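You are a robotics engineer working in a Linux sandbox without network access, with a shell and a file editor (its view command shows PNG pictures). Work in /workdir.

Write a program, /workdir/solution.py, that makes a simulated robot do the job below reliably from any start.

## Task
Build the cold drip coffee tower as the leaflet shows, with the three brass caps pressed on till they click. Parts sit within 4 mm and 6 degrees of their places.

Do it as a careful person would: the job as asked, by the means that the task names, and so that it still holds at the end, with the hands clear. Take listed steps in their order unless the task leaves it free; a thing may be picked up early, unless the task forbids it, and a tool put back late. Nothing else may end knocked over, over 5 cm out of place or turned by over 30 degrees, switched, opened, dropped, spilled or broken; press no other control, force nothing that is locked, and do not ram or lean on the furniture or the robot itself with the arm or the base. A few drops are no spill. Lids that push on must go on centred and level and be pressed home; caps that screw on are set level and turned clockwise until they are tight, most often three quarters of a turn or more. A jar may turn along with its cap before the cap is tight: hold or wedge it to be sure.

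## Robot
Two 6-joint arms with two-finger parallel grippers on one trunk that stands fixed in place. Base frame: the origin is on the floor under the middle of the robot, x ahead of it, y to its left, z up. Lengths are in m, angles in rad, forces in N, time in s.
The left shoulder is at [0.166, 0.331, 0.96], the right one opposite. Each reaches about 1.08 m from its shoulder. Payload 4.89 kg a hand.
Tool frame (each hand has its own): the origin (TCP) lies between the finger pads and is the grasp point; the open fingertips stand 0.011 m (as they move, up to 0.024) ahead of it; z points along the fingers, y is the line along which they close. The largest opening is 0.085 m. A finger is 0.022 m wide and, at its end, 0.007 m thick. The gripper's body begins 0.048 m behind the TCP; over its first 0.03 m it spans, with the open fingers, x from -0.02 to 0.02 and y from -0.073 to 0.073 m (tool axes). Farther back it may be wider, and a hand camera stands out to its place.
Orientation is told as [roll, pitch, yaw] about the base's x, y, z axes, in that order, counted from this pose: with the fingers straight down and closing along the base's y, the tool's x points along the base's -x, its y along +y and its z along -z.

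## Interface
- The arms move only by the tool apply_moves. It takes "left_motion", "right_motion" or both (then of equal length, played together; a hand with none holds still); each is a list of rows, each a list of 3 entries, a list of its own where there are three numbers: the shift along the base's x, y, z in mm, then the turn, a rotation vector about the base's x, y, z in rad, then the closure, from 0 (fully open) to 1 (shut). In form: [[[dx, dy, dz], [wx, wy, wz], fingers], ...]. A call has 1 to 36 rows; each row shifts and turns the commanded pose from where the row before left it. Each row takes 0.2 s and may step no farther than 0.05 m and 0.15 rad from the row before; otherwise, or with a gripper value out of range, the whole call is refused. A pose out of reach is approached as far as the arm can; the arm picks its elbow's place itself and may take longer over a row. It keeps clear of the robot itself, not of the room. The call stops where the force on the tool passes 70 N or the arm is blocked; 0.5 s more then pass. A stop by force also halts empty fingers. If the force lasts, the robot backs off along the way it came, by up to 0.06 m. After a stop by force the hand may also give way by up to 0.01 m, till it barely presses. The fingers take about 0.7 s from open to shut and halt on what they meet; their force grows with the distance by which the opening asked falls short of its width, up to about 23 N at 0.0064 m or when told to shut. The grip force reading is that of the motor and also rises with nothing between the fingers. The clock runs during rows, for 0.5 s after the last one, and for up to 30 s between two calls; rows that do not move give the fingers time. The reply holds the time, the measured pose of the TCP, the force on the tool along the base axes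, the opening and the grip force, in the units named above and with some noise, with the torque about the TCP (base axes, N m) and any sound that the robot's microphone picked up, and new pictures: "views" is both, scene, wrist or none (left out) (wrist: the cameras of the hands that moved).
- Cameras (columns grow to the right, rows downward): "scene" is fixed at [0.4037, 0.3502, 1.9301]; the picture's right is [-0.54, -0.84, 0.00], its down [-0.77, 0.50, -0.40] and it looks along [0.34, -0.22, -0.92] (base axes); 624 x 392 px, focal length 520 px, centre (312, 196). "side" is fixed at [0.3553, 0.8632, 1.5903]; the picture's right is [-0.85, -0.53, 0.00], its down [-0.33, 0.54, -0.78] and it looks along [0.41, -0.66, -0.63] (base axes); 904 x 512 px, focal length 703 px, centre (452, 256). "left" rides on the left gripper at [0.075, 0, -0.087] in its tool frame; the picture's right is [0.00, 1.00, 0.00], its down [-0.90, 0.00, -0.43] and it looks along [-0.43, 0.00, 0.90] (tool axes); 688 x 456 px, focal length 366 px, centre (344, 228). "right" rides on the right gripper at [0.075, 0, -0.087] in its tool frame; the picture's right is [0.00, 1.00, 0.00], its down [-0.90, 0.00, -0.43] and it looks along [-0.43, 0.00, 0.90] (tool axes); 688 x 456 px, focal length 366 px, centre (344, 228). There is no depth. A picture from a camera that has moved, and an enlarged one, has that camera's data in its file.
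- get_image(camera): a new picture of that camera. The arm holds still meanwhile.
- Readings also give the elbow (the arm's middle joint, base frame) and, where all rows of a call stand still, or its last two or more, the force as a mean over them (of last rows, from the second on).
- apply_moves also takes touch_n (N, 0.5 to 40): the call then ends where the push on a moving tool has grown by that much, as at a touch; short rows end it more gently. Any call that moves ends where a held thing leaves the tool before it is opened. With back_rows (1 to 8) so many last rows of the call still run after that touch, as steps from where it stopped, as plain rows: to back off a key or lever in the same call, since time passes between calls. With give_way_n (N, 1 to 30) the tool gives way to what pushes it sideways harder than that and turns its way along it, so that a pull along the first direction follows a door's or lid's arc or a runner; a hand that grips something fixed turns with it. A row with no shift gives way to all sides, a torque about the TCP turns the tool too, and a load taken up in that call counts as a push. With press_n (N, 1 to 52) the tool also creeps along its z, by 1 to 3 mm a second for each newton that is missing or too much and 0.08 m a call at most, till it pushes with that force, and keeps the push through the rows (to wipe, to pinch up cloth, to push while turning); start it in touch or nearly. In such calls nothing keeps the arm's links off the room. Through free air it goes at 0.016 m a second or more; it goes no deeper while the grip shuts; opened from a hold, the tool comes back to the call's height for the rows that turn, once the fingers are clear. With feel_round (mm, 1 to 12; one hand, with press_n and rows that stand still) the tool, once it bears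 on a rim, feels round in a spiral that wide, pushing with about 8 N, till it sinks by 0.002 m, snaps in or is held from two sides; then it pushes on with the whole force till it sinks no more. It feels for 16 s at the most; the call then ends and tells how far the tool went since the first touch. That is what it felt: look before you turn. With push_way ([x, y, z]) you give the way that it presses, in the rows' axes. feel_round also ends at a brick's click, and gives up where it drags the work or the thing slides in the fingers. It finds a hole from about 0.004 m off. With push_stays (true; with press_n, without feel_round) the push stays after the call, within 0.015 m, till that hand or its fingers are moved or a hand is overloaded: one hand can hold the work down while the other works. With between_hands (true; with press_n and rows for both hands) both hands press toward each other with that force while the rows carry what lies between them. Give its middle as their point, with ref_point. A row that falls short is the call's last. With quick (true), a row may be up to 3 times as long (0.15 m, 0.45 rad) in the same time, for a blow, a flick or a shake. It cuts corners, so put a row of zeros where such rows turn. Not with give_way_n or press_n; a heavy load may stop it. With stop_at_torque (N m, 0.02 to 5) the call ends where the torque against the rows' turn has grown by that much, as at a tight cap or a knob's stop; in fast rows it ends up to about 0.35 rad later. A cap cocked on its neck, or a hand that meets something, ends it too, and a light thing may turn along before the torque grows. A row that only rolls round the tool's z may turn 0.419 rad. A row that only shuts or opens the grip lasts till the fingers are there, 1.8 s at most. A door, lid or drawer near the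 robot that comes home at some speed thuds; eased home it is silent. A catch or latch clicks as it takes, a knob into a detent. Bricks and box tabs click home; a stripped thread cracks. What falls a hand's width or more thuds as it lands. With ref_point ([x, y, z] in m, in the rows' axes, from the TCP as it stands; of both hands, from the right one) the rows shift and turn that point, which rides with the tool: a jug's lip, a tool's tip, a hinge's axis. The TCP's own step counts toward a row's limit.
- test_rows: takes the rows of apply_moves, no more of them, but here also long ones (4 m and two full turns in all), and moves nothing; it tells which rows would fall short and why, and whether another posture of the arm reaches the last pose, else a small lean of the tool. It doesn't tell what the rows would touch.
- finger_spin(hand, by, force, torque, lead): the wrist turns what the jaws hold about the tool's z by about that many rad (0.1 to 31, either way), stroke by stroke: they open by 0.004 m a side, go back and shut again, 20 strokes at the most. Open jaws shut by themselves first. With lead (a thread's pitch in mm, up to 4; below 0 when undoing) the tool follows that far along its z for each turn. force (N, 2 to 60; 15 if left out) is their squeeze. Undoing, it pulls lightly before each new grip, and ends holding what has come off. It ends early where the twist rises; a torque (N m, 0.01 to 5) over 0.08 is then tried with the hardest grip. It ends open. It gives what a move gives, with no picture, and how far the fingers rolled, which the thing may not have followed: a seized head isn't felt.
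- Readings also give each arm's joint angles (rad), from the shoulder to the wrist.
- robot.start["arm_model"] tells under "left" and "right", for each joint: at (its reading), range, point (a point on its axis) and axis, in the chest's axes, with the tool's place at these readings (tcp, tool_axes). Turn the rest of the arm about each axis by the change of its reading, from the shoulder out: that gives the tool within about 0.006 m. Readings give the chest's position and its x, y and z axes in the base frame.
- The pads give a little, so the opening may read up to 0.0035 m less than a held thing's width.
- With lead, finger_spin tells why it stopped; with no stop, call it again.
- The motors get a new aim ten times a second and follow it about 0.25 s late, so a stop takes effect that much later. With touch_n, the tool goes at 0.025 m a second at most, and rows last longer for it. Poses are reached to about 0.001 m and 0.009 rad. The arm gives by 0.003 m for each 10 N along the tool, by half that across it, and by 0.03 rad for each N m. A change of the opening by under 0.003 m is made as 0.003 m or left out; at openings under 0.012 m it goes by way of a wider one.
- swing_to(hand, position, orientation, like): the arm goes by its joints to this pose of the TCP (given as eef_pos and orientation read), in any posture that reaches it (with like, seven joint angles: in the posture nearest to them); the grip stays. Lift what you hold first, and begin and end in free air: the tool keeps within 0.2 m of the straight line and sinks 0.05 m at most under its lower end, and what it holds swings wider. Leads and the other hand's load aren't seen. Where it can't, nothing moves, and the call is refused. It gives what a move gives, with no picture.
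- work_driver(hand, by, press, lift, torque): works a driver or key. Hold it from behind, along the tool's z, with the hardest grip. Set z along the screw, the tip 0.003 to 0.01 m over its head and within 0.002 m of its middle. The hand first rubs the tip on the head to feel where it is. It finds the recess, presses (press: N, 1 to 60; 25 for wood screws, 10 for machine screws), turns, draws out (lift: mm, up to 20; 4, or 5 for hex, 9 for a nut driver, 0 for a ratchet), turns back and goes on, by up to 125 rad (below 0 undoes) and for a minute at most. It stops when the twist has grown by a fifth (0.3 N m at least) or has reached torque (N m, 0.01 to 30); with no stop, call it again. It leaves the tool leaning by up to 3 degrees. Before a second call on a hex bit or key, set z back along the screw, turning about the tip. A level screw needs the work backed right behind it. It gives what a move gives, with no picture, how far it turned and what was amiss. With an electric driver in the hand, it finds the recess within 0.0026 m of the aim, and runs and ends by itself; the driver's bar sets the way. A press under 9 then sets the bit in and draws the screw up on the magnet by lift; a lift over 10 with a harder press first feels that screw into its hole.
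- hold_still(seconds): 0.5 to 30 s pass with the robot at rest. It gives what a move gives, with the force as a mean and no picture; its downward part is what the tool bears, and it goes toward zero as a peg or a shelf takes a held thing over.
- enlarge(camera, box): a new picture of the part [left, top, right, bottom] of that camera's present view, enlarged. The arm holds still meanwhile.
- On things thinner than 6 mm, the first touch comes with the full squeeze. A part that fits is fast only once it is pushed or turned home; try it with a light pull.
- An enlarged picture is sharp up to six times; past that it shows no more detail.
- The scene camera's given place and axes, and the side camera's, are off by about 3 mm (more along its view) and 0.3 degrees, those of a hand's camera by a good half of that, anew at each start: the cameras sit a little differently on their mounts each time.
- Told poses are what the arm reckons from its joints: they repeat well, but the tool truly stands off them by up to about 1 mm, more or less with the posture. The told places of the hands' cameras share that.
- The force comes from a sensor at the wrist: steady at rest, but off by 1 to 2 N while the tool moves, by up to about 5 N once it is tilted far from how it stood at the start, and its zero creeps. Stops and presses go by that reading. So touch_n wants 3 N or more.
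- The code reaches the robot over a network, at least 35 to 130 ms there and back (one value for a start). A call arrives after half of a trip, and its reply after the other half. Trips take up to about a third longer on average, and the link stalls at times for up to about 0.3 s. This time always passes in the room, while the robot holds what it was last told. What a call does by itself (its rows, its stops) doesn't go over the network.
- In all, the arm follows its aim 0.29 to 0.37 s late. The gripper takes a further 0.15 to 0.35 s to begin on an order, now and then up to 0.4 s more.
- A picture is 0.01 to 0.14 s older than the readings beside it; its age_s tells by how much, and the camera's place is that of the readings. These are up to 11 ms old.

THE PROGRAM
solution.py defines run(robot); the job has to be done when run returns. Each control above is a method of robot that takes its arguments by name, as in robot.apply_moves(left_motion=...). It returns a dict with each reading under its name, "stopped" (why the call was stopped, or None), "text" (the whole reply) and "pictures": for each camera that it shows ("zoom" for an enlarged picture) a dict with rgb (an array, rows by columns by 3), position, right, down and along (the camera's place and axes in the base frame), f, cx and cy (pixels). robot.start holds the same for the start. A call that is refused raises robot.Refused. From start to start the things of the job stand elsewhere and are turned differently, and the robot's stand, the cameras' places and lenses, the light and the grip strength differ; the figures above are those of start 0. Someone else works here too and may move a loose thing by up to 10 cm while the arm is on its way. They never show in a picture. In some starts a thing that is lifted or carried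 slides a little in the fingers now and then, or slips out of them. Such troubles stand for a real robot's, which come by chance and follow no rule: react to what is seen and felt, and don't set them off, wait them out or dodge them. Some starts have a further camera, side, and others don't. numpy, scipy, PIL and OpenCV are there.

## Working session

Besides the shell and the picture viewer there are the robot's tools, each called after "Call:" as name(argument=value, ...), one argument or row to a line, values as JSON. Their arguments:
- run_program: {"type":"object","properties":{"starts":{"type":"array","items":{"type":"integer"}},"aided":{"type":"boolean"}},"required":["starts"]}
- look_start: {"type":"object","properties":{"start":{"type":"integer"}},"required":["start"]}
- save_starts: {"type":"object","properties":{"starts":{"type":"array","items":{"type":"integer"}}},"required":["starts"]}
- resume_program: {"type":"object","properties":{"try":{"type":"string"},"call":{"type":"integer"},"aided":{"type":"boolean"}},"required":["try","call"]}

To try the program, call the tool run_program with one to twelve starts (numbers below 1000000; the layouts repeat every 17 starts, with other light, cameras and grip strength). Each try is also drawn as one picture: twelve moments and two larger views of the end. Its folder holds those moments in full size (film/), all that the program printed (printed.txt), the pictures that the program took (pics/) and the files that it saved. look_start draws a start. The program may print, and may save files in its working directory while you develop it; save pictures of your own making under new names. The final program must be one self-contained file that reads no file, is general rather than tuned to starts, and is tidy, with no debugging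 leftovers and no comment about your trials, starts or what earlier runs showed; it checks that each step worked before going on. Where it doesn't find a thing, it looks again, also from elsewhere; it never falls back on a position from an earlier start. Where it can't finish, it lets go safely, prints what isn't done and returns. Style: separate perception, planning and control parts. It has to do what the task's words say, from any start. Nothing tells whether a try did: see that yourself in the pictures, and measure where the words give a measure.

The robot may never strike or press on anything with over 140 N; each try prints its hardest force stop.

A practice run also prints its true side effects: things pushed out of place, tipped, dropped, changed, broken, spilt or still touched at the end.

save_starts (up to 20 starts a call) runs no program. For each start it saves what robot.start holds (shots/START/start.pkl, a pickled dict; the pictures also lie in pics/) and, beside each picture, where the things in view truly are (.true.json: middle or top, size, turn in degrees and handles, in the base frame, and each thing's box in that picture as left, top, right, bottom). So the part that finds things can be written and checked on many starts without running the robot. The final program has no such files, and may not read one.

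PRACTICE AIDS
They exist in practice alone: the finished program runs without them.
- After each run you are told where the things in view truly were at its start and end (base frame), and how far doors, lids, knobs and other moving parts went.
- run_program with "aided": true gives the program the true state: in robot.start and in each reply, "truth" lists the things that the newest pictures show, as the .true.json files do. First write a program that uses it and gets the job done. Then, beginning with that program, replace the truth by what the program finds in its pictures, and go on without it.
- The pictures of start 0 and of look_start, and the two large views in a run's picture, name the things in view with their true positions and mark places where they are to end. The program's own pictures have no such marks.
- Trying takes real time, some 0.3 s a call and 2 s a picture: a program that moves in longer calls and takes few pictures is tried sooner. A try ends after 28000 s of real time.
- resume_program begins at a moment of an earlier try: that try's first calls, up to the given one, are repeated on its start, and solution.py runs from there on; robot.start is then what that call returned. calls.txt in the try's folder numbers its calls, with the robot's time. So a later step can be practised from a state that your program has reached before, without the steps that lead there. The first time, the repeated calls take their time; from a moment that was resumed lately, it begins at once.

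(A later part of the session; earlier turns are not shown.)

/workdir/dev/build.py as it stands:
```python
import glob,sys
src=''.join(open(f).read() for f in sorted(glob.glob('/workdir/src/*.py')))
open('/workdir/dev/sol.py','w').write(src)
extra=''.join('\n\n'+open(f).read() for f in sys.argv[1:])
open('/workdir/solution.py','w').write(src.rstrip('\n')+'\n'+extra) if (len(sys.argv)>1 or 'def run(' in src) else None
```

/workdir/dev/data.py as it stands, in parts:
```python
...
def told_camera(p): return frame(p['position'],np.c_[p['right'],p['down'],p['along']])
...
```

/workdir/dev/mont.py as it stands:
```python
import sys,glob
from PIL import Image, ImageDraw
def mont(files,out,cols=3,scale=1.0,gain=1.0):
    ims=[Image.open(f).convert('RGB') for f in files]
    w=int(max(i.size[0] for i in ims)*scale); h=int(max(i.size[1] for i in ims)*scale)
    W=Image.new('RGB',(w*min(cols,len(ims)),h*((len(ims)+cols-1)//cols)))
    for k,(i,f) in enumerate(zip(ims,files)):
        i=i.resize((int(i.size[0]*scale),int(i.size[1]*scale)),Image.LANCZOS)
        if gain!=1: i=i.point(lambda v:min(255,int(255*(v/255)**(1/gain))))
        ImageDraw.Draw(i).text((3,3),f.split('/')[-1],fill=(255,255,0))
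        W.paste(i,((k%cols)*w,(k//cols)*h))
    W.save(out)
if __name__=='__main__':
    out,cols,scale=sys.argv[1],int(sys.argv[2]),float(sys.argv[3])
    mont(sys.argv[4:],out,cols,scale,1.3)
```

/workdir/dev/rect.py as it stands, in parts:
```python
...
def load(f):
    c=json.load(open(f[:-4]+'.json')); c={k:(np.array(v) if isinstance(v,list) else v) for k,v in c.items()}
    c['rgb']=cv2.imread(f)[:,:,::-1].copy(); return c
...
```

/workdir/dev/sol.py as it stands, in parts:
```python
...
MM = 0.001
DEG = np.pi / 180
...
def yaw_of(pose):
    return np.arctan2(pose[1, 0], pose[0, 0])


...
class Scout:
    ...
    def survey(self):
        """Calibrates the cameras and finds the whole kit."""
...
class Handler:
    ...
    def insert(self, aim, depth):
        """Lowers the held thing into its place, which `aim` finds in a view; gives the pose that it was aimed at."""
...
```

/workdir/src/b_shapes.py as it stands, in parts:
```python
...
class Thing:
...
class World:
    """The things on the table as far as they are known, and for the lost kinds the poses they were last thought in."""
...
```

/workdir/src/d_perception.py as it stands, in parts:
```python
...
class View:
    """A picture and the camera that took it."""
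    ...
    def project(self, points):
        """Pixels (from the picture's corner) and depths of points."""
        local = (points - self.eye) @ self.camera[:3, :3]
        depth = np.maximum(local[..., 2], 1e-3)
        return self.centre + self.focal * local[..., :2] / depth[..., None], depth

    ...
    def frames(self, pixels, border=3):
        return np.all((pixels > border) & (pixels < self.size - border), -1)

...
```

```bash
cd /workdir; cat src/e_finding.py; cat dev/dbg.py
```

```text
def table_grey(views, height):
    """The tint of the bare table in the views of one camera."""
    places, samples = grid(np.arange(0.62, 1.1, 0.015), np.arange(-0.45, 0.55, 0.015), [height]), []
    for view in views:
        samples.append(view.at(view.tints(), places[view.sees(places, [])]))
    samples = np.vstack(samples)
    warmth = samples[:, 1] + samples[:, 2]
    grey = np.median(samples[warmth < np.median(warmth)], 0)
    for _ in range(3):
        grey = np.median(samples[norm((samples - grey) / [0.4, 0.06, 0.06]) < 1], 0)
    return grey


@cache
def colour_samples(kind, lean=0):
    """For each colour of a thing at rest on a level at the origin, points that have this colour."""
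    samples = {}
    for solid in SHAPES[kind].solids:
        if solid.colour:
            samples.setdefault(solid.colour, []).append(solid.samples(rest_pose(kind, lean)))
    return {colour: np.vstack(points) for colour, points in samples.items()}


def body_points(thing):
    """For each colour of a thing, points in the room that have this colour."""
    pose = thing.pose @ inverse(rest_pose(thing.kind))
    return {colour: carry(pose, points) for colour, points in colour_samples(thing.kind).items()}


def all_points(things):
    return np.vstack([points for thing in things for points in body_points(thing).values()])


def colour_match(thing, views, others):
    """How well the views show a thing's colours where it is thought to be, and how much they see of it."""
    matches, seen = [], []
    for colour, points in body_points(thing).items():
        shares = np.concatenate([view.at(view.share(colour), points[view.sees(points, others)]) for view in views])
        matches.append((shares.sum() + 0.5) / (len(shares) + 1))
        seen.append(len(shares) / len(points))
    return np.prod(matches) ** (1 / len(matches)), min(seen)


class Evidence:
    """What some views show over the table, level by level, apart from the things already known."""

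    CORNER, CELL, CELLS, RIM = np.array([0.59, -0.69]), 3 * MM, (190, 460), 100

    def __init__(self, views, known, floor=TABLE_HEIGHT):
        self.views, self.masks, self.levels = views, [view.uncovered(known, floor) for view in views], {}

    def level(self, colour, height):
        """Maps of how many views show the colour at this height, and of how many see there at all."""
        key = colour, round(height / MM)
        if key not in self.levels:
            size, total = np.add(self.CELLS, 2 * self.RIM), 0
            corner = np.r_[self.CORNER - self.RIM * self.CELL, height]
            for view, mask in zip(self.views, self.masks):
                lens = np.array([[view.focal, 0, view.centre[0] - 0.5], [0, view.focal, view.centre[1] - 0.5], Z])
                warp = lens @ view.camera[:3, :3].T @ np.c_[Y * self.CELL, X * self.CELL, corner - view.eye]
                image = np.dstack([view.share(colour) * mask, mask]).astype(np.float32)
                ahead = np.add.outer(warp[2, 1] * np.arange(size[0]), warp[2, 0] * np.arange(size[1])) > -warp[2, 2]
                total = total + ahead[..., None] * cv2.warpPerspective(
                    image, warp, tuple(size[::-1]), flags=cv2.INTER_LINEAR | cv2.WARP_INVERSE_MAP)
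            self.levels[key] = total
        return self.levels[key]

    def share(self, colour, points, stride=1, prior=0.0):
        """The colour's share among the points, with their origin at each cell in turn."""
        total = 0
        for x, y, z in points:
            row, column = self.RIM + round(x / self.CELL), self.RIM + round(y / self.CELL)
            total = total + self.level(colour, z)[row:row + self.CELLS[0]:stride, column:column + self.CELLS[1]:stride]
        doubt = 0.3 * len(points)
        return (total[..., 0] + prior * doubt) / (total[..., 1] + doubt)

    def distinct(self, kind, pose, floor, stride):
        """How clearly a thing so posed would stand out: a board from its plane, others from the floor."""
        solid = SHAPES[kind].solids[0]
        if isinstance(solid, Block):
            return 1 - self.share(solid.colour, carry(pose, solid.border(9 * MM)), stride, prior=0.5)
        hull, ways = carry(pose, SHAPES[kind].hull), circle(1, 0, 16)
        around = hull[np.argmax(ways @ hull.T, 1)] + 12 * MM * ways
        around[:, 2] = hull[:, 2].min()
        return self.share(floor, around, stride, prior=0.5)

    def candidates(self, kind, lean, height, floor, count, square=False):
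        """The likeliest poses of a thing that rests at this lean on a level."""
        samples, radius = colour_samples(kind, lean), SHAPES[kind].radius
        stride = 2 if radius > 0.07 and (lean % 180 or kind in YAW_PERIODS) else 1
        period = 0 if square else YAW_PERIODS.get(kind, 2 * np.pi if lean % 180 else 0)
        yaws = np.linspace(0, period, int(period * radius / (4 * MM * stride)) + 1, endpoint=False)
        best, best_yaw = 0, 0
        for yaw in yaws:
            pose = upright(Z * height, yaw)
            inside = np.prod([self.share(colour, carry(pose, points), stride) for colour, points in samples.items()], 0)
            distinct = self.distinct(kind, pose @ rest_pose(kind, lean), floor, stride)
            scores = inside ** (1 / len(samples)) * (0.15 + 0.85 * distinct)
            best, best_yaw = np.maximum(best, scores), np.where(scores > best, yaw, best_yaw)
        peaks = np.argwhere((best == ndimage.maximum_filter(best, 7)) & (best > max(0.5 * best.max(), 0.12)))
        peaks = sorted(map(tuple, peaks), key=lambda peak: -best[peak])[:count]
        return [upright(np.r_[self.CORNER + np.multiply(peak, stride * self.CELL), height], best_yaw[peak])
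                @ rest_pose(kind, lean) for peak in peaks]


def closest_views(thing, views, others, count):
    """The views that show the thing largest and most whole."""
    points = all_points([thing])
    merits = [view.sees(points, others).mean() / view.pixel_size(thing.middle) for view in views]
    return [views[k] for k in np.argsort(merits)[::-1][:count] if merits[k] > 0.6 * max(merits)]


@dataclass
class Sighting:
    """A thing as some views show it: how well its edges, its colours and its silhouette agree with them."""
    thing: Thing
    support: float
    colour: float
    overlap: float
    shown: float
    ambiguous: bool

    @property
    def merit(self):
        """From 1 up, the thing is surely there."""
        sure = {"cap": 0.35, "globe": 0.2, "glass rack": 0.36, "chamber": 0.38, "leaflet": 0.27}
        return self.support * np.sqrt(self.colour) / sure.get(self.thing.kind, 0.42)

    @property
    def rank(self):
        """Tells the best of several sightings of one kind."""
        return self.merit * self.overlap ** 3


def resting(thing, across):
    """How a thing may be off that rests on a level: so far across (mm), and a little in lean if it has tipped over."""
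    tipped = abs(thing.pose[2, 2]) < 0.95 and thing.kind not in YAW_PERIODS
    swing = min(across * MM / thing.shape.radius / DEG, 10) if tipped or thing.kind in YAW_PERIODS else 0
    loose = tipped and thing.kind != "cap"
    return Freedom.level(thing.middle, across, 0.3 * across * loose, swing, 0.5 * across * loose)


class Patch:
    """The part of a view about a round thing, with each pixel's share of the thing's colours."""

    SIZE = 128

    def __init__(self, view, thing, others, reach):
        self.view, self.scale = view, view.pixel_size(thing.middle) * self.SIZE / 2.3 / (thing.shape.radius + reach)
        self.corner = view.project(thing.middle)[0] - self.SIZE / 2 / self.scale
        share = np.max([view.share(solid.colour) for solid in thing.shape.solids], 0)
        warp = np.c_[np.eye(2) * self.scale, (0.5 - self.corner) * self.scale - 0.5]
        self.share, self.shown = (cv2.warpAffine(image.astype(np.float32), warp, (self.SIZE,) * 2)
                                  for image in (share, view.uncovered(others, thing.bottom)))

    def pixels(self, points):
        return (self.view.project(points)[0] - self.corner) * self.scale

    def silhouette(self, thing):
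        mask = np.zeros_like(self.share)
        for solid in thing.shape.solids:
            rings = np.round(8 * self.pixels(carry(thing.pose, solid.hull)) - 4).astype(np.int32).reshape(-1, 16, 2)
            for pair in zip(rings, np.roll(rings, 1, 0)):
                cv2.fillConvexPoly(mask, cv2.convexHull(np.vstack(pair)), 1, shift=3)
        return mask

    def gains(self, thing, shifts):
        """For each shift, how much of its colours the thing's silhouette covers, less how much else."""
        gains = cv2.filter2D((self.share - 0.4) * self.shown, -1, self.silhouette(thing), borderType=cv2.BORDER_CONSTANT)
        return ndimage.map_coordinates(gains, self.pixels(thing.middle + shifts).T[::-1], order=1)

    def areas(self, thing):
        """The area that the silhouette shares with the colours about it, and the area of both, its rim left out."""
        inside = self.silhouette(thing)
        depth = ndimage.distance_transform_edt(inside) - ndimage.distance_transform_edt(1 - inside)
        core, around = self.shown * (depth > 1.2 + 0.8 * self.scale), self.shown * (depth < 0) * (depth > -7)
        return np.sum(core * self.share), np.sum(core + around * self.share)


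def overlap(thing, patches):
    return np.divide(*np.sum([patch.areas(thing) for patch in patches] + [(1, 1)], 0))


def spun(thing, yaw, shift=(0, 0, 0)):
    """The motion that turns a thing about the upright through its middle, and shifts it."""
    return twisted(np.eye(4), np.r_[shift, Z * yaw], thing.middle)


def likely_turns(thing, patches, reach):
    """The motions that best lay a tipped thing on its colours: the best of all, and the best one end for end."""
    yaws, shifts = np.arange(0, 360, 6) * DEG, grid(*[steps(reach, 1 * MM)] * 2, [0])
    gains = np.array([sum(patch.gains(thing.moved(spun(thing, yaw)), shifts) for patch in patches) for yaw in yaws])
    best = gains.max(1)
    other = np.where(np.cos(yaws - yaws[best.argmax()]) < -0.7, best, -np.inf)
    return [spun(thing, yaws[k], shifts[gains[k].argmax()]) for k in (best.argmax(), other.argmax())]


def fit_tipped(thing, views, others, patches):
    """The fits, with their scores, of a tipped thing either way round."""
    for start in likely_turns(thing, patches, 12 * MM):
        freedom = resting(thing.moved(start), 1 if thing.kind == "cap" else 2)
        fit = EdgeFitter([thing], views, others).fit(freedom, 3, 0.8 * MM, start)
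        yield fit, fit.support * fit.seen ** 0.7 * overlap(thing.moved(fit.motion), patches) ** 3


def fit_square(thing, views, others):
    """The fits, with their scores, of the base or a plate in each quarter turn, as its pins or holes tell them."""
    whole, marks = EdgeFitter([thing], views, others), Thing(f"{thing.kind} marks", thing.pose)
    rough = whole.fit(resting(thing, 3.5), 3, 1.5 * MM).motion
    for quarter in range(4):
        start = rough @ spun(thing, quarter * np.pi / 2)
        fit = EdgeFitter([marks], views, others).fit(Freedom.level(carry(rough, thing.middle), 1.2, 0, 2.2), 3, 1.5 * MM, start)
        score = (fit.support * fit.seen + 3 * (quarter == 0)) / (fit.seen + 20)
        yield whole.fit(resting(thing.moved(fit.motion), 0.8), 3, 1.0 * MM, fit.motion), score


def confirm(thing, views, others):
    """Fits a thing near a guessed pose, also in the other turns that look much alike, and rates the result."""
    close = closest_views(thing, views, others, 3)
    patches = [Patch(view, thing, others, 12 * MM) for view in close if thing.kind not in YAW_PERIODS]
    if patches and abs(thing.pose[2, 2]) < 0.95:
        scored = fit_tipped(thing, close, others, patches)
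    elif thing.kind in ("base", "plate"):
        scored = fit_square(thing, close, others)
    else:
        slack, period = 2.5 if thing.kind == "leaflet" else 1, YAW_PERIODS.get(thing.kind, 2 * np.pi)
        fits = [EdgeFitter([thing], close, others).fit(resting(thing, 3.5 * slack), 2 if patches else 3, 1.5 * slack * MM, spun(thing, yaw))
                for yaw in np.arange(0, 2 * np.pi - 0.01, period)]
        scored = [(max(fits, key=lambda each: each.support), 1)]
    (fit, score), *rivals = sorted(scored, key=lambda each: -each[1])
    thing = thing.moved(fit.motion)
    colour, shown = colour_match(thing, close or views, others)
    return Sighting(thing, fit.support, colour, overlap(thing, patches), shown, any(1.4 * each > score for _, each in rivals))


def collides(thing, others):
    points = all_points([thing])
    twins = any(other.kind == thing.kind and norm(other.middle - thing.middle) < 18 * MM for other in others)
    return twins or np.mean(distance_to(others, points, 1 * MM) < -1 * MM) > 0.15


class Finder:
    """Looks through the views taken so far for the things that the world lacks."""

    # How the things lie ready that don't stand on the table: the lean, the height and the colour of what is under them.
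    USUAL_REST = {"plate": (0, STAND_HEIGHT * MM, "grey"), "long post": (0, 10 * MM, "white"),
                  "short post": (0, 10 * MM, "white"), "cap": (90, 0, "grey"), "leaflet": (-62, 0, "grey")}

    def __init__(self, world, close_views, far_views, checked=()):
        self.world, self.close_views, self.views = world, close_views, close_views + far_views
        self.checked = checked

    def was_checked(self, thing):
        return any(norm(thing.middle - place) < 15 * MM for place in self.checked)

    def boards(self, kind):
        """The heights and colours of the level tops near where a thing was lost."""
        last = np.array([pose[:3, 3] for pose in self.world.lost[kind]])
        tops = {(round(carry(thing.pose, solid.corners[1])[2], 3), solid.colour) for thing in self.world.things
                for solid in thing.shape.solids[:1] if isinstance(solid, Block) and lean_of(thing.pose) < 0.1
                and norm((last - thing.middle)[:, :2]).min() < thing.shape.radius + 0.05}
        return sorted(tops)

    def guesses(self, kind, count):
        """Batches of poses to try for a kind of thing, the more usual ones first."""
        evidence = Evidence(self.views, self.world.things)
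        if kind in self.world.lost:
            on_table = [pose for lean in rest_leans(kind) for pose in evidence.candidates(kind, lean, TABLE_HEIGHT, "grey", 2)]
            stable = [pose for pose in self.world.lost[kind]
                      if np.abs(lean_of(pose) / DEG - np.r_[0, rest_leans(kind)]).min() < 8]
            yield stable + self.world.free_slots(kind) + on_table
            for height, floor in self.boards(kind):
                evidence = Evidence(self.views, self.world.things, height)
                yield [pose for lean in rest_leans(kind) for pose in evidence.candidates(kind, lean, height, floor, 1)]
            return
        if kind in RACK_SLOTS:
            yield self.world.free_slots(kind)
        lean, height, floor = self.USUAL_REST.get(kind, (0, 0, "grey"))
        if kind in FIXTURES:
            yield evidence.candidates(kind, lean, TABLE_HEIGHT, floor, count + 2, square=True)
        yield evidence.candidates(kind, lean, TABLE_HEIGHT + height, floor, 2 * count + 1)

    def find(self, kind):
        """Adds the sure sightings of a kind to the world, and returns the doubtful ones, best first."""
        doubtful = []
        for batch in self.guesses(kind, self.world.missing()[kind]):
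            sightings = [confirm(Thing(kind, pose), self.close_views, self.world.things) for pose in batch]
            for sighting in sorted(sightings, key=lambda each: -each.rank):
                if sighting.merit > 0.62 and not collides(sighting.thing, self.world.things):
                    unclear = sighting.ambiguous or (kind in self.world.lost and sighting.shown < 0.6)
                    if sighting.merit < 1 or (unclear and not self.was_checked(sighting.thing)):
                        doubtful.append(sighting)
                        continue
                    self.world.add(sighting.thing)
                    if kind not in self.world.missing():
                        return []
        return sorted(doubtful, key=lambda each: -each.merit)


def fit_illusion(thing, view, others):
    """How much nearer or farther the view shows a thing whose place is known, as a fit along the line of sight."""
    ray = unit(thing.middle - view.eye)
    twists = np.r_[[np.r_[ray * 2.5 * MM, 0, 0, 0]], Freedom.level(thing.middle, 0.2, 0).twists]
    fit = EdgeFitter([thing], [view], others).fit(Freedom(twists, thing.middle), 1, 0.8 * MM)
    return Fit(frame(ray * (ray @ fit.motion[:3, 3])), fit.support, fit.seen)


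def fit_in_hand(thing, tool, view, others, usual_support):
    """Fits a held thing; tells too whether it has slid or turned between the pads."""
    def freedom(slide, swing):
        return Freedom(Freedom.about(tool, (slide, 0.3, slide), (0.3, swing, 0.3)).twists[[0, 2, 4, 1, 3, 5]], pivot)

    pivot, closing, fitter = carry(tool, Z * 10 * MM), tool[:3, 1], EdgeFitter([thing], [view], others)
    kept = fitter.fit(freedom(0.7, 0.7), 3, 0.8 * MM)
    if kept.support > 0.85 * usual_support:
        return kept, False
    down, above = unit(closing * closing[2] - Z), carry(thing.pose, thing.shape.hull)[:, 2].max() - pivot[2]
    starts = [twisted(np.eye(4), np.r_[down * drop, closing * swing * DEG], pivot)
              for drop in np.arange(0, max(above, 0) + 10 * MM, 12 * MM) for swing in (0, -15, 15)]
    rough = max((fitter.fit(freedom(3.2, 3.5), 3, 1.5 * MM, start) for start in starts), key=partial(weight_of, kept))
    slid = fitter.fit(freedom(1.5, 1.5), 3, 0.8 * MM, rough.motion)
    return (slid, True) if weight_of(kept, slid) > kept.support + 0.1 else (kept, False)


def weight_of(rival, fit):
    """A fit's support, lessened where it rests on far fewer edges than its rival's."""
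    return fit.support * min(fit.seen / (0.6 * rival.seen + 5), 1)


def fit_bearers(step, built, view, things):
    """Fits the tower about a step's place as a whole, then each part that is to bear the next one.

    Gives the whole's fit and the bearers as this view shows them.
    """
    seat = step.target(built)[:3, 3]
    near = [part for part in built.values() if part.position[2] + part.shape.high[2] > seat[2] - 40 * MM]
    others = [thing for thing in things if thing not in near]
    whole = EdgeFitter(near, [view], others).fit(Freedom.level(seat, 1.6, 0, 0.2))
    motion = whole.motion if whole.support > 0.3 else np.eye(4)
    shown = {part: part.moved(motion) for part in near}
    bearers = {}
    for name in step.bearers:
        part = shown[built[name]]
        around = others + [each for each in shown.values() if each is not part]
        own = EdgeFitter([part], [view], around).fit(Freedom.level(seat, 0.5, 0))
        bearers[name] = part.moved(own.motion) if own.support > 0.35 else part
    return whole, bearers
# ---- development wrapper (never part of the final file)
import time, pickle, traceback, os, re
_L=open('log.txt','w'); _S=dict(n=0,truth=None,t=0,job=None,recs=[],t0=time.time(),c0=time.process_time())
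np.set_printoptions(precision=1,suppress=True,linewidth=200)
def log(*a): print(*a,file=_L,flush=True)
_NAMES={'tower base':'base','tower plate':'plate','drip funnel':'funnel','coffee chamber':'chamber','filter sieve':'sieve','drip spreader':'spreader','water globe':'globe','globe stopper':'stopper'}
def _wrap(cls,name,before=None,after=None):
    f=getattr(cls,name) if cls else globals()[name]
    def g(*a,**k):
        if before: before(*a,**k)
        r=f(*a,**k)
        if after: after(r,*a,**k)
        return r
    setattr(cls,name,g) if cls else globals().__setitem__(name,g)
def _call(r,self,control,**k):
    _S['n']+=1; _S['t']=r.get('t',_S['t'])
    for c,pic in r.get('pictures',{}).items(): _S['truth']=r.get('truth'); _S[c]=_S.get(c,0)+1; pic['name']='%s%d'%(c,_S[c])
    if control in('get_image','enlarge','test_rows'): return
    h='left' if 'left_motion' in k else 'right'
    extra={a:b for a,b in r.items() if not re.match('left|right|chest|t$|text|pictures|stopped|truth',a)}
    if r['stopped'] or extra or 'press_n' in k: log('    #%d t=%.0f'%(_S['n'],_S['t']),{a:b for a,b in k.items() if 'motion' not in a},'|',(r['stopped'] or '').split(';')[0].replace('the force on the tool changed by as much as was asked','touch'),extra,'F',r.get(h+'_force'),'z %.1f'%(r[h+'_eef_pos'][2]/MM))
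_wrap(Body,'call',after=_call)
def _true(th):
    T=_S['truth']; T=T['things'] if isinstance(T,dict) else T or []
    c=[t for t in T if _NAMES.get(t['name'],t['name'])==th.kind]
    if not c: return ''
    t=min(c,key=lambda t:norm(np.array(t['centre'])-th.middle)); 
    return 'err %s tilt %s'%((th.middle-t['centre'])/MM,t['tilt'])
def _show(tag,r,parts,v,others,pivot):
    p=parts[-1]; q=p.moved(r.motion)
    log('     ',tag,v.picture.get('name'),p.kind,len(parts),'d',(carry(r.motion,pivot)-pivot)/MM,'w%.1f'%(norm(turn_between(np.eye(4),r.motion))/DEG),'sup %.2f n %d'%(r.support,r.seen),'lean %.1f'%(lean_of(q.pose)/DEG),_true(q))
    _S['recs'].append(dict(tag=tag,name=v.picture.get('name'),camera=v.camera,blockers=v.blockers,grey=v.grey,parts=[(t.kind,t.pose) for t in parts],others=[(t.kind,t.pose) for t in others],motion=r.motion,truth=_S['truth']))
import sys
def _fit(r,self,freedom,*a,**k):
    who=sys._getframe(2).f_code.co_name
    if who in('grasp','verify','fit_bearers','fit_illusion'): _show(who,r,self.parts,self.views[0],self.others,freedom.pivot)
_wrap(EdgeFitter,'fit',after=_fit)
_wrap(None,'fit_in_hand',after=lambda r,th,tool,v,others,usual: _show('SLID' if r[1] else 'hand',r[0],[th],v,others,th.position))
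def _conf(r,th,views,others,*a):
    if sys._getframe(2).f_code.co_name=='pick': _show('pre c%.2f'%r.colour,Fit(r.thing.pose@inverse(th.pose),r.support),[th],views[0],others,th.middle)
    elif _S['job'].built and r.merit>0.65: log('      sight',th.kind,r.thing.middle/MM,'lean %.0f yaw %.0f sup %.2f col %.2f ov %.2f'%(lean_of(r.thing.pose)/DEG,np.arctan2(*r.thing.pose[1::-1,2])/DEG,r.support,r.colour,r.overlap),_true(r.thing))
_wrap(None,'confirm',after=_conf)
def _tilt(g):
    z=g.hold[:3,2]; x=g.hold[:3,0]; return 'E' if abs(g.hold[2,1])>.9 else round(np.degrees(np.arctan2(-x[2],-z[2])))
def _desc(p): return '+'.join(f'{x.arm.hand[0]}{"F"*x.arm.flipped}{_tilt(x.grip)}/h{x.grip.hold[2,3]/MM:.0f}/{x.cost:.1f}' for x in p) or 'FAIL'
_wrap(None,'plan_transfers',after=lambda r,th,*a,**k: log('  plan',th.kind,th.middle/MM,_desc(r)))
def _step(self,step):
    log('STEP',step.name,'#%d t=%.0f real=%.0f cpu=%.0f'%(_S['n'],_S['t'],time.time()-_S['t0'],time.process_time()-_S['c0']))
    pickle.dump(dict(things=[(t.kind,t.pose,t.placed) for t in self.world.things],built={k:self.world.things.index(v) for k,v in self.built.items() if v in self.world.things},mounts=self.body.mounts,greys=self.body.greys,closures=self.body.closures),open('state%03d.pkl'%_S['n'],'wb'))
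    pickle.dump(_S['recs'],open('recs.pkl','wb'))
_wrap(Job,'fit_part',before=_step)
_wrap(Handler,'lower',after=lambda r,self,*a,**k: log('    lowered to %.1f'%(r/MM),'lateral',(self.body.tool(self.load.arm.hand)-a[0])[:2,3]/MM))
_wrap(Pilot,'look_at',after=lambda r,self,p,*a,**k: log('  look',p.mean(0)/MM,len(p),r and (r.picture['name'],r.eye/MM),self.world.missing()))
_wrap(Body,'set_fingers',after=lambda r,self,h,o: o==0 and log('    shut #%d'%_S['n'],self.opening(h)/MM,self.reading[h+'_grasp_force']))
_wrap(Trouble,'__init__',before=lambda self,*a: log('  !! #%d'%_S['n'],*a))
_wrap(Job,'__init__',after=lambda r,self,robot: _S.update(job=self))
RESUME=None
def _resume(self):
    j=_S['job']; s=pickle.load(open(RESUME,'rb')); self.world.things[:]=[Thing(*t) for t in s['things']]
    j.built.update({k:self.world.things[i] for k,i in s['built'].items()}); self.body.mounts,self.body.greys,self.body.closures=s['mounts'],s['greys'],s['closures']
_run=run
def run(robot):
    if RESUME: Scout.survey=_resume
    try: _run(robot)
    except Exception: traceback.print_exc(limit=-4); traceback.print_exc(file=_L)
    log('END #%d t=%.0f real=%.0f cpu=%.0f'%(_S['n'],_S['t'],time.time()-_S['t0'],time.process_time()-_S['c0']))
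    pickle.dump(_S['recs'],open('recs.pkl','wb'))
    print('built',len(_S['job'].built)-1,'t=%.0f'%_S['t'])
```

```bash
cd /workdir; cat /tmp/t41.py; echo ------; cat /tmp/t13.py; echo ------; cat /tmp/t23.py; echo -----; cat dev/worlds.py dev/viz.py dev/rp.py dev/data.py
```

```text
import sys,time; sys.path.insert(0,'/workdir/dev')
from rp import *
from worlds import world
np.set_printoptions(precision=2,suppress=True,linewidth=170)
def tilt(g): 
    z=g.hold[:3,2]; x=g.hold[:3,0]; return 'E' if abs(g.hold[2,1])>.9 else round(np.degrees(np.arctan2(-x[2],-z[2])))
def desc(p): return '+'.join(f'{x.arm.hand[0]}{"F"*x.arm.flipped}{tilt(x.grip)}/{x.cost:.1f}/lean{np.degrees(np.arccos(-x.pick.tool[2,2])):.0f}' for x in p) or 'FAIL'
for a in (Arm('right'),Arm('right',True)): print(a.poses(a.threshold[None])[0][:3], a.joints(a.poses(a.threshold[None])))
w,built,s=state('016_start5',161); th=w.all('spreader')[0]; o=w.without(th); st=[s for s in leaflet_steps(built['base']) if s.kind=='spreader'][0]
for dx in (-2,0,2):
    t0=time.time(); t=th.moved(frame((dx*MM,0,0))); p=plan_transfers(t,o,st.target(built),7*MM); print(dx,desc(p),'%.1fs'%(time.time()-t0), p and (p[0].pick.opening,p[0].pick.empty_way,p[0].pick.loaded_way,p[0].arm.joints(p[0].pick.tool[None])))
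w=world(11); built={'base':w.all('base')[0]}; print(built['base'].position,[(t.kind,t.position) for t in w.things if t.kind in('cap','chamber')])
for st in leaflet_steps(built['base']):
    T=st.target(built); c=sorted(w.all(st.kind,False),key=lambda t:t.position[0])
    if not c: break
    c[0].pose=T; c[0].placed=True; built[st.name]=c[0]
for yaw in range(0,360,45):
    th=Thing('cap',upright((0.96,-0.245,0.74),yaw*DEG)@rest_pose('cap',90)); t0=time.time()
    p=plan_transfers(th,w.things,T,15*MM); print(yaw,desc(p),'%.1fs'%(time.time()-t0),flush=True)
------
import sys,time,io,contextlib; sys.path.insert(0,'/workdir/dev')
from data import *
np.set_printoptions(precision=3,suppress=True,linewidth=170)
for s in map(int,sys.argv[1:]):
    V,m=survey(s); T=truth(s); w=World(); F=Finder(w,V['left'][1:]+V['right'][1:],V['scene'][1:]); t0=time.time(); D=[]
    buf=io.StringIO()
    with contextlib.redirect_stdout(buf):
        for kind in KIT: D+=F.find(kind)
    low=[l for l in buf.getvalue().splitlines() if float(l.split()[-2])*float(l.split()[-1])**.5<0.5]
    err=[(t.kind,round(min([norm(t.position-o.position)/MM for o in w.all(t.kind)]+[999]),1)) for t in T]
    print(s,'%.0fs'%(time.time()-t0),w.missing(),[e for e in err if e[1]>2.5],[(d.thing.kind,d.thing.position,round(d.support,2),round(d.colour,2)) for d in D],low)
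    pickle.dump([(t.kind,t.pose) for t in w.things],open(f'/workdir/dev/world{s}.pkl','wb'))
------
import sys,time; sys.path.insert(0,'/workdir/dev')
from worlds import *
def tilt(g): 
    z=g.hold[:3,2]; x=g.hold[:3,0]; return 'E' if abs(g.hold[2,1])>.9 else round(np.degrees(np.arctan2(-x[2],-z[2])))
def desc(p): return '+'.join(f'{x.arm.hand[0]}{"F"*x.arm.flipped}{tilt(x.grip)}/{x.cost:.1f}' for x in p) or 'FAIL'
for s in map(int,sys.argv[1:]):
    w=world(s); w0=[Thing(t.kind,t.pose) for t in w.things]; built={'base':w.all('base')[0]}; line=[]; t0=time.time()
    for st in leaflet_steps(built['base']):
        T=st.target(built); c=sorted(w.all(st.kind,False),key=lambda t:t.position[0])
        if not c: line.append(st.kind+' NONE'); continue
        th=c[0]; p=plan_transfers(th,w.without(th),T,st.depth*MM); d=desc(p)
        if not p or p[0].cost>6:
            i=w.things.index(th); d+=f'{th.middle[:2].round(2)}'+'>'+desc(plan_transfers(w0[i],w0[:i]+w0[i+1:],T,st.depth*MM,w.without(th)))
        if 'FAIL' in d or len(p)>1 or p[0].cost>5.5: line.append(st.name[:3]+':'+d)
        th.pose=T; th.placed=True; built[st.name]=th
    print(s,built['base'].position[:2].round(2),round(yaw_of(built['base'].pose)/DEG),'%.0fs'%(time.time()-t0),' '.join(line),flush=True)
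-----
from data import *
EXTRA={4:[(0.778,-0.148)],6:[(1.011,-0.088)],8:[(0.817,-0.166)],12:[(0.856,-0.245)],16:[(0.811,-0.056),(0.875,-0.056)]}
def world(s):
    w=World(); w.things=[Thing(k,p) for k,p in pickle.load(open(f'/workdir/dev/world{s}.pkl','rb'))]
    for k in list(w.missing()):
        if k=='cap':
            for xy in EXTRA.get(s,[]): w.things.append(Thing('cap',upright((*xy,0.74),s*1.3)@rest_pose('cap',90)))
        else: w.things+=[t for t in truth(s) if t.kind==k][:1]
    return w
from sol import *
from rect import save
def draw(view,kind,pose,others=(),pad=25,size=420,im=None):
    """crop round a thing with its model edges"""
    e=EdgeFitter([Thing(kind,pose)],[view],others).edges(np.eye(4))
    if not e: return np.zeros((size,size,3),np.uint8)
    px=view.project(e[0][1])[0]
    c=(px.max(0)+px.min(0))/2; h=(px.max(0)-px.min(0)).max()/2*1.15+3; s=size/2/h
    A=np.array([[s,0,size/2-s*(c[0]-0.5)-0.5],[0,s,size/2-s*(c[1]-0.5)-0.5]])
    out=cv2.warpAffine(view.rgb,A,(size,size),flags=cv2.INTER_CUBIC); out=(255*(out/255.)**0.75).astype(np.uint8)
    for p in (px-c)*s+size/2-0.5: cv2.circle(out,(int(p[0]*8),int(p[1]*8)),8,(0,255,255),-1,cv2.LINE_AA,3)
    return out
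"""helpers to replay a run offline"""
from data import *; from viz import draw
import os
def picfile(run,name):
    import re; c,k=re.match(r'([a-z]+)(\d+)',name).groups()
    fs=sorted(glob.glob(f'/workdir/runs/{run}/pics/*_{c}.png'),key=lambda f:int(os.path.basename(f).split('_')[0])); fs=[f for f in fs if not os.path.basename(f).startswith('000_')]
    return fs[int(k)-1]
def state(run,n):
    s=pickle.load(open(f'/workdir/runs/{run}/state{n:03d}.pkl','rb')); w=World(); w.things=[Thing(*t) for t in s['things']]
    return w,{k:w.things[i] for k,i in s['built'].items()},s
def recs(run): return pickle.load(open(f'/workdir/runs/{run}/recs.pkl','rb'))
def view_of(run,r): return View(load(picfile(run,r['name'])),r['camera'],r['blockers'],r['grey'])
def things(l): return [Thing(*t) for t in l]
def show(run,names,out='/tmp/o.png',cols=3,scale=0.7):
    from mont import mont; mont([picfile(run,n) for n in names],out,cols,scale,1.3)
def run_survey(run):
    f=sorted(glob.glob(f'/workdir/runs/{run}/state*.pkl'))[0]; s=pickle.load(open(f,'rb')); V=[]
    for h in HANDS:
        for k in range(2,6):
            p=load(picfile(run,f'{h}{k}')); cam=told_camera(p); T=cam@inverse(CAMERA_MOUNT)
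            V.append(View(p,T@s['mounts'][h],placed_balls(T[None],hand_balls(0.0852))[0][:-3],s['greys'][h]))
    return V,things(s['things'])
import pickle,json,glob
from sol import *
NAMES={'tower base':'base','tower plate':'plate','long post':'long post','short post':'short post','carafe':'carafe','drip funnel':'funnel','coffee chamber':'chamber','filter sieve':'sieve','drip spreader':'spreader','water globe':'globe','globe stopper':'stopper'}
def truth(s):
    out={}
    for f in glob.glob(f'/workdir/shots/{s%17}/pics/*.true.json')+glob.glob(f'/workdir/shots/{s%17+17}/pics/*.true.json'):
        for t in json.load(open(f))['things']:
            if t['name'] in NAMES:
                c=t['centre']; out[(t['name'],tuple(c))]=Thing(NAMES[t['name']],upright((c[0],c[1],t['foot_top_z'][0]),(t['yaw']+0)*DEG))
    return list(out.values())
def told_camera(p): return frame(p['position'],np.c_[p['right'],p['down'],p['along']])
def tool_of(read,hand,pic):
    R=Rotation.from_matrix(told_camera(pic)[:3,:3]@CAMERA_MOUNT[:3,:3].T).as_matrix()
    return frame(read[hand+'_eef_pos'],R)
def survey(s,calib=True):
    run='007' if s<9 else '010'
    log=pickle.load(open(f'/workdir/runs/{run}_start{s}/log.pkl','rb'))
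    views={'left':[],'right':[],'scene':[],'zoom':[],'side':[]}
    mount={h:calibrate_mount([View(e['pic'],CAMERA_MOUNT) for e in log if e['cam']==h][:3]) if calib else CAMERA_MOUNT for h in HANDS}
    for e in log:
        h=e['cam']
        if h in HANDS:
            T=tool_of(e['read'],h,e['pic'])
            v=View(e['pic'],T@mount[h],placed_balls(T[None],hand_balls(0.0852))[0][:-10]); v.tool=T
        else: v=View(e['pic'],told_camera(e['pic']))
        views[h].append(v)
    views['left']=views['left'][1:]; views['right']=views['right'][1:]
    for k in('left','right','scene'):
        g=table_grey(views[k][1:],0.74)
        for v in views[k]: v.grey=g
    return views,mount
from rect import load,save,rect,side
def closeup(f,hand='right',s=0):
    p=load(f); st=pickle.load(open(f'/workdir/shots/{s}/start.pkl','rb')); q=st['pictures'][hand]
    m=calibrate_mount([View(q,CAMERA_MOUNT)]); T=tool_of(st,hand,q)
    fix=inverse(told_camera(q))@T@m
    v=View(p,told_camera(p)@fix); v.pic=dict(p,position=v.eye,right=v.camera[:3,0],down=v.camera[:3,1],along=v.camera[:3,2]); return v
def lying(xy,yaw,r=0.011,h=0.014,z=0.74):
    return upright((xy[0],xy[1],z+r),yaw)@turn(Y*np.pi/2)@frame((0,0,-h))
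def on_plane(v,px,z):
    d=v.camera[:3,:3]@np.r_[(np.array(px)-v.centre)/v.focal,1]; return v.eye+d*(z-v.eye[2])/d[2]
```

View /workdir/shots/11/pics/000_scene.png

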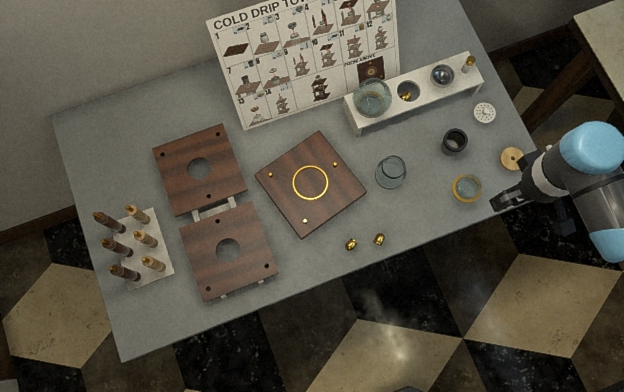

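```bash
cd /workdir; python dev/build.py dev/dbg.py; (python /tmp/t13.py $(seq 0 16) > /tmp/t13.out 2>&1; cp /tmp/wbak/* dev/; python /tmp/t23.py $(seq 0 16) > /tmp/t23.out 2>&1) &
cat > /tmp/t42.py <<'E'
import sys,time; sys.path.insert(0,'/workdir/dev')
from rp import *
np.set_printoptions(precision=1,suppress=True,linewidth=170)
w=World(); w.things=[Thing(k,p) for k,p in pickle.load(open('/tmp/wbak/world11.pkl','rb'))]
for t in w.things: print(t.kind,t.position/MM,round(yaw_of(t.pose)/DEG))
V,m=survey(11)
from mont import mont
ims=[]
for v in V['left'][1:]+V['right'][1:]+V['scene']:
    p,d=v.project(np.array([0.96,-0.245,0.751]))
    if v.frames(p):
        s=d/v.focal; h=int(0.07/s); x,y=p.astype(int); c=cv2.getRectSubPix(v.rgb,(2*h,2*h),(float(x),float(y))); ims.append(cv2.resize(c,(400,400),interpolation=cv2.INTER_CUBIC))
print(len(ims))
cv2.imwrite('/tmp/o.png',np.hstack(ims[:4])[...,::-1])
E
python /tmp/t42.py; ls /tmp/wbak
```

```text
base [834.3  34.4 739.2] -165
plate [959.6 269.6 763.4] 90
stand [959.6 269.6 740. ] 180
plate [749.6 269.7 763.8] -90
stand [749.6 269.7 740. ] 0
leaflet [1094.   -74.5  870.3] -1
glass rack [ 950.2 -280.8  740. ] 0
short post [774.7 429.6 749.6] 0
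short post [834.7 429.7 749.6] 0
short post [894.5 429.4 749.6] 0
long post [774.8 489.5 749.7] 0
long post [834.6 489.3 749.7] 0
long post [894.5 490.  749.3] 0
post rack [834.6 459.6 740. ] 0
funnel [ 950.3 -350.3  787.8] 0
needle [ 949.4 -415.6  745.1] 0
sieve [ 797.3 -320.6  739.4] 0
chamber [ 681.7 -297.   739.7] 0
carafe [ 785.7 -153.9  739.8] 0
stopper [ 713.6 -444.7  740. ] 0
spreader [ 848.  -437.8  740.5] 0
cap [641.8 -56.9 750.5] -52
cap [667.9 -11.  750.6] 119
7
world0.pkl
world1.pkl
world10.pkl
world11.pkl
world12.pkl
world13.pkl
world14.pkl
world15.pkl
world16.pkl
world2.pkl
world3.pkl
world4.pkl
world5.pkl
world6.pkl
world7.pkl
world8.pkl
world9.pkl
```

View /tmp/o.png

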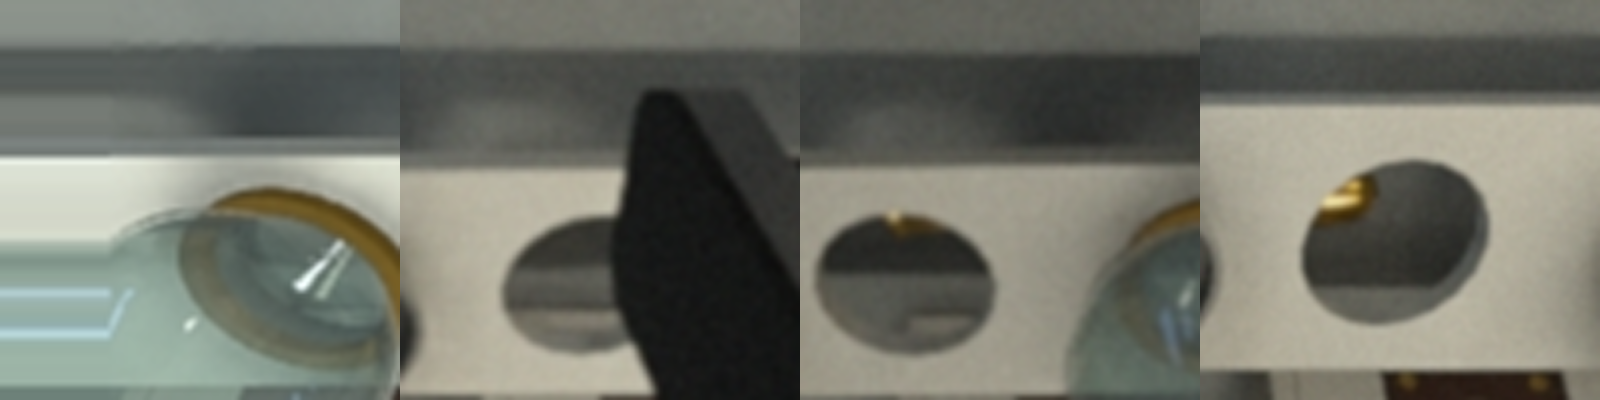

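```bash
cd /workdir; cat > /tmp/t43.py <<'E'
import sys,time; sys.path.insert(0,'/workdir/dev')
from rp import *
np.set_printoptions(precision=1,suppress=True,linewidth=170)
V,m=survey(11)
vs=V['left'][1:]+V['right'][1:]+V['scene']
for s in (11,28,45):
    for c in ('scene','side'):
        f=f'/workdir/shots/{s}/pics/000_{c}.png'
        if os.path.exists(f): p=load(f); vs.append(View(p,told_camera(p)))
ims=[]
for v in vs:
    p,d=v.project(np.array([0.96,-0.245,0.751]))
    if v.frames(p):
        s=d/v.focal; h=int(0.06/s); x,y=p.astype(int); c=cv2.resize(cv2.getRectSubPix(v.rgb,(2*h,2*h),(float(x),float(y))),(400,400),interpolation=cv2.INTER_CUBIC); c=(255*(c/255.)**.7).astype(np.uint8); cv2.drawMarker(c,(200,200),(255,0,0)); ims.append(c); print(v.eye/MM)
ims=ims[3:]; ims+=[ims[0]*0]*(-len(ims)%4)
cv2.imwrite('/tmp/o.png',np.vstack([np.hstack(ims[k:k+4]) for k in range(0,len(ims),4)])[...,::-1])
E
python /tmp/t43.py
```

```text
[ 648.1  199.1 1165.6]
[ 623.3 -420.7 1167.1]
[ 642.6 -159.9 1166.9]
[ 780.4 -400.6 1134.2]
[ 464.  -279.9  865.1]
[ 500.8  159.3 1993. ]
[ 500.8  159.3 1993. ]
[ 500.8  159.3 1993. ]
[ 286.   778.8 1634.3]
[ 511.6 -140.2 1853.3]
[ 271.8 -869.2 2322.2]
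[ 519.3  -20.7 1865.3]
[ 244.9 -850.4 2320.6]
```

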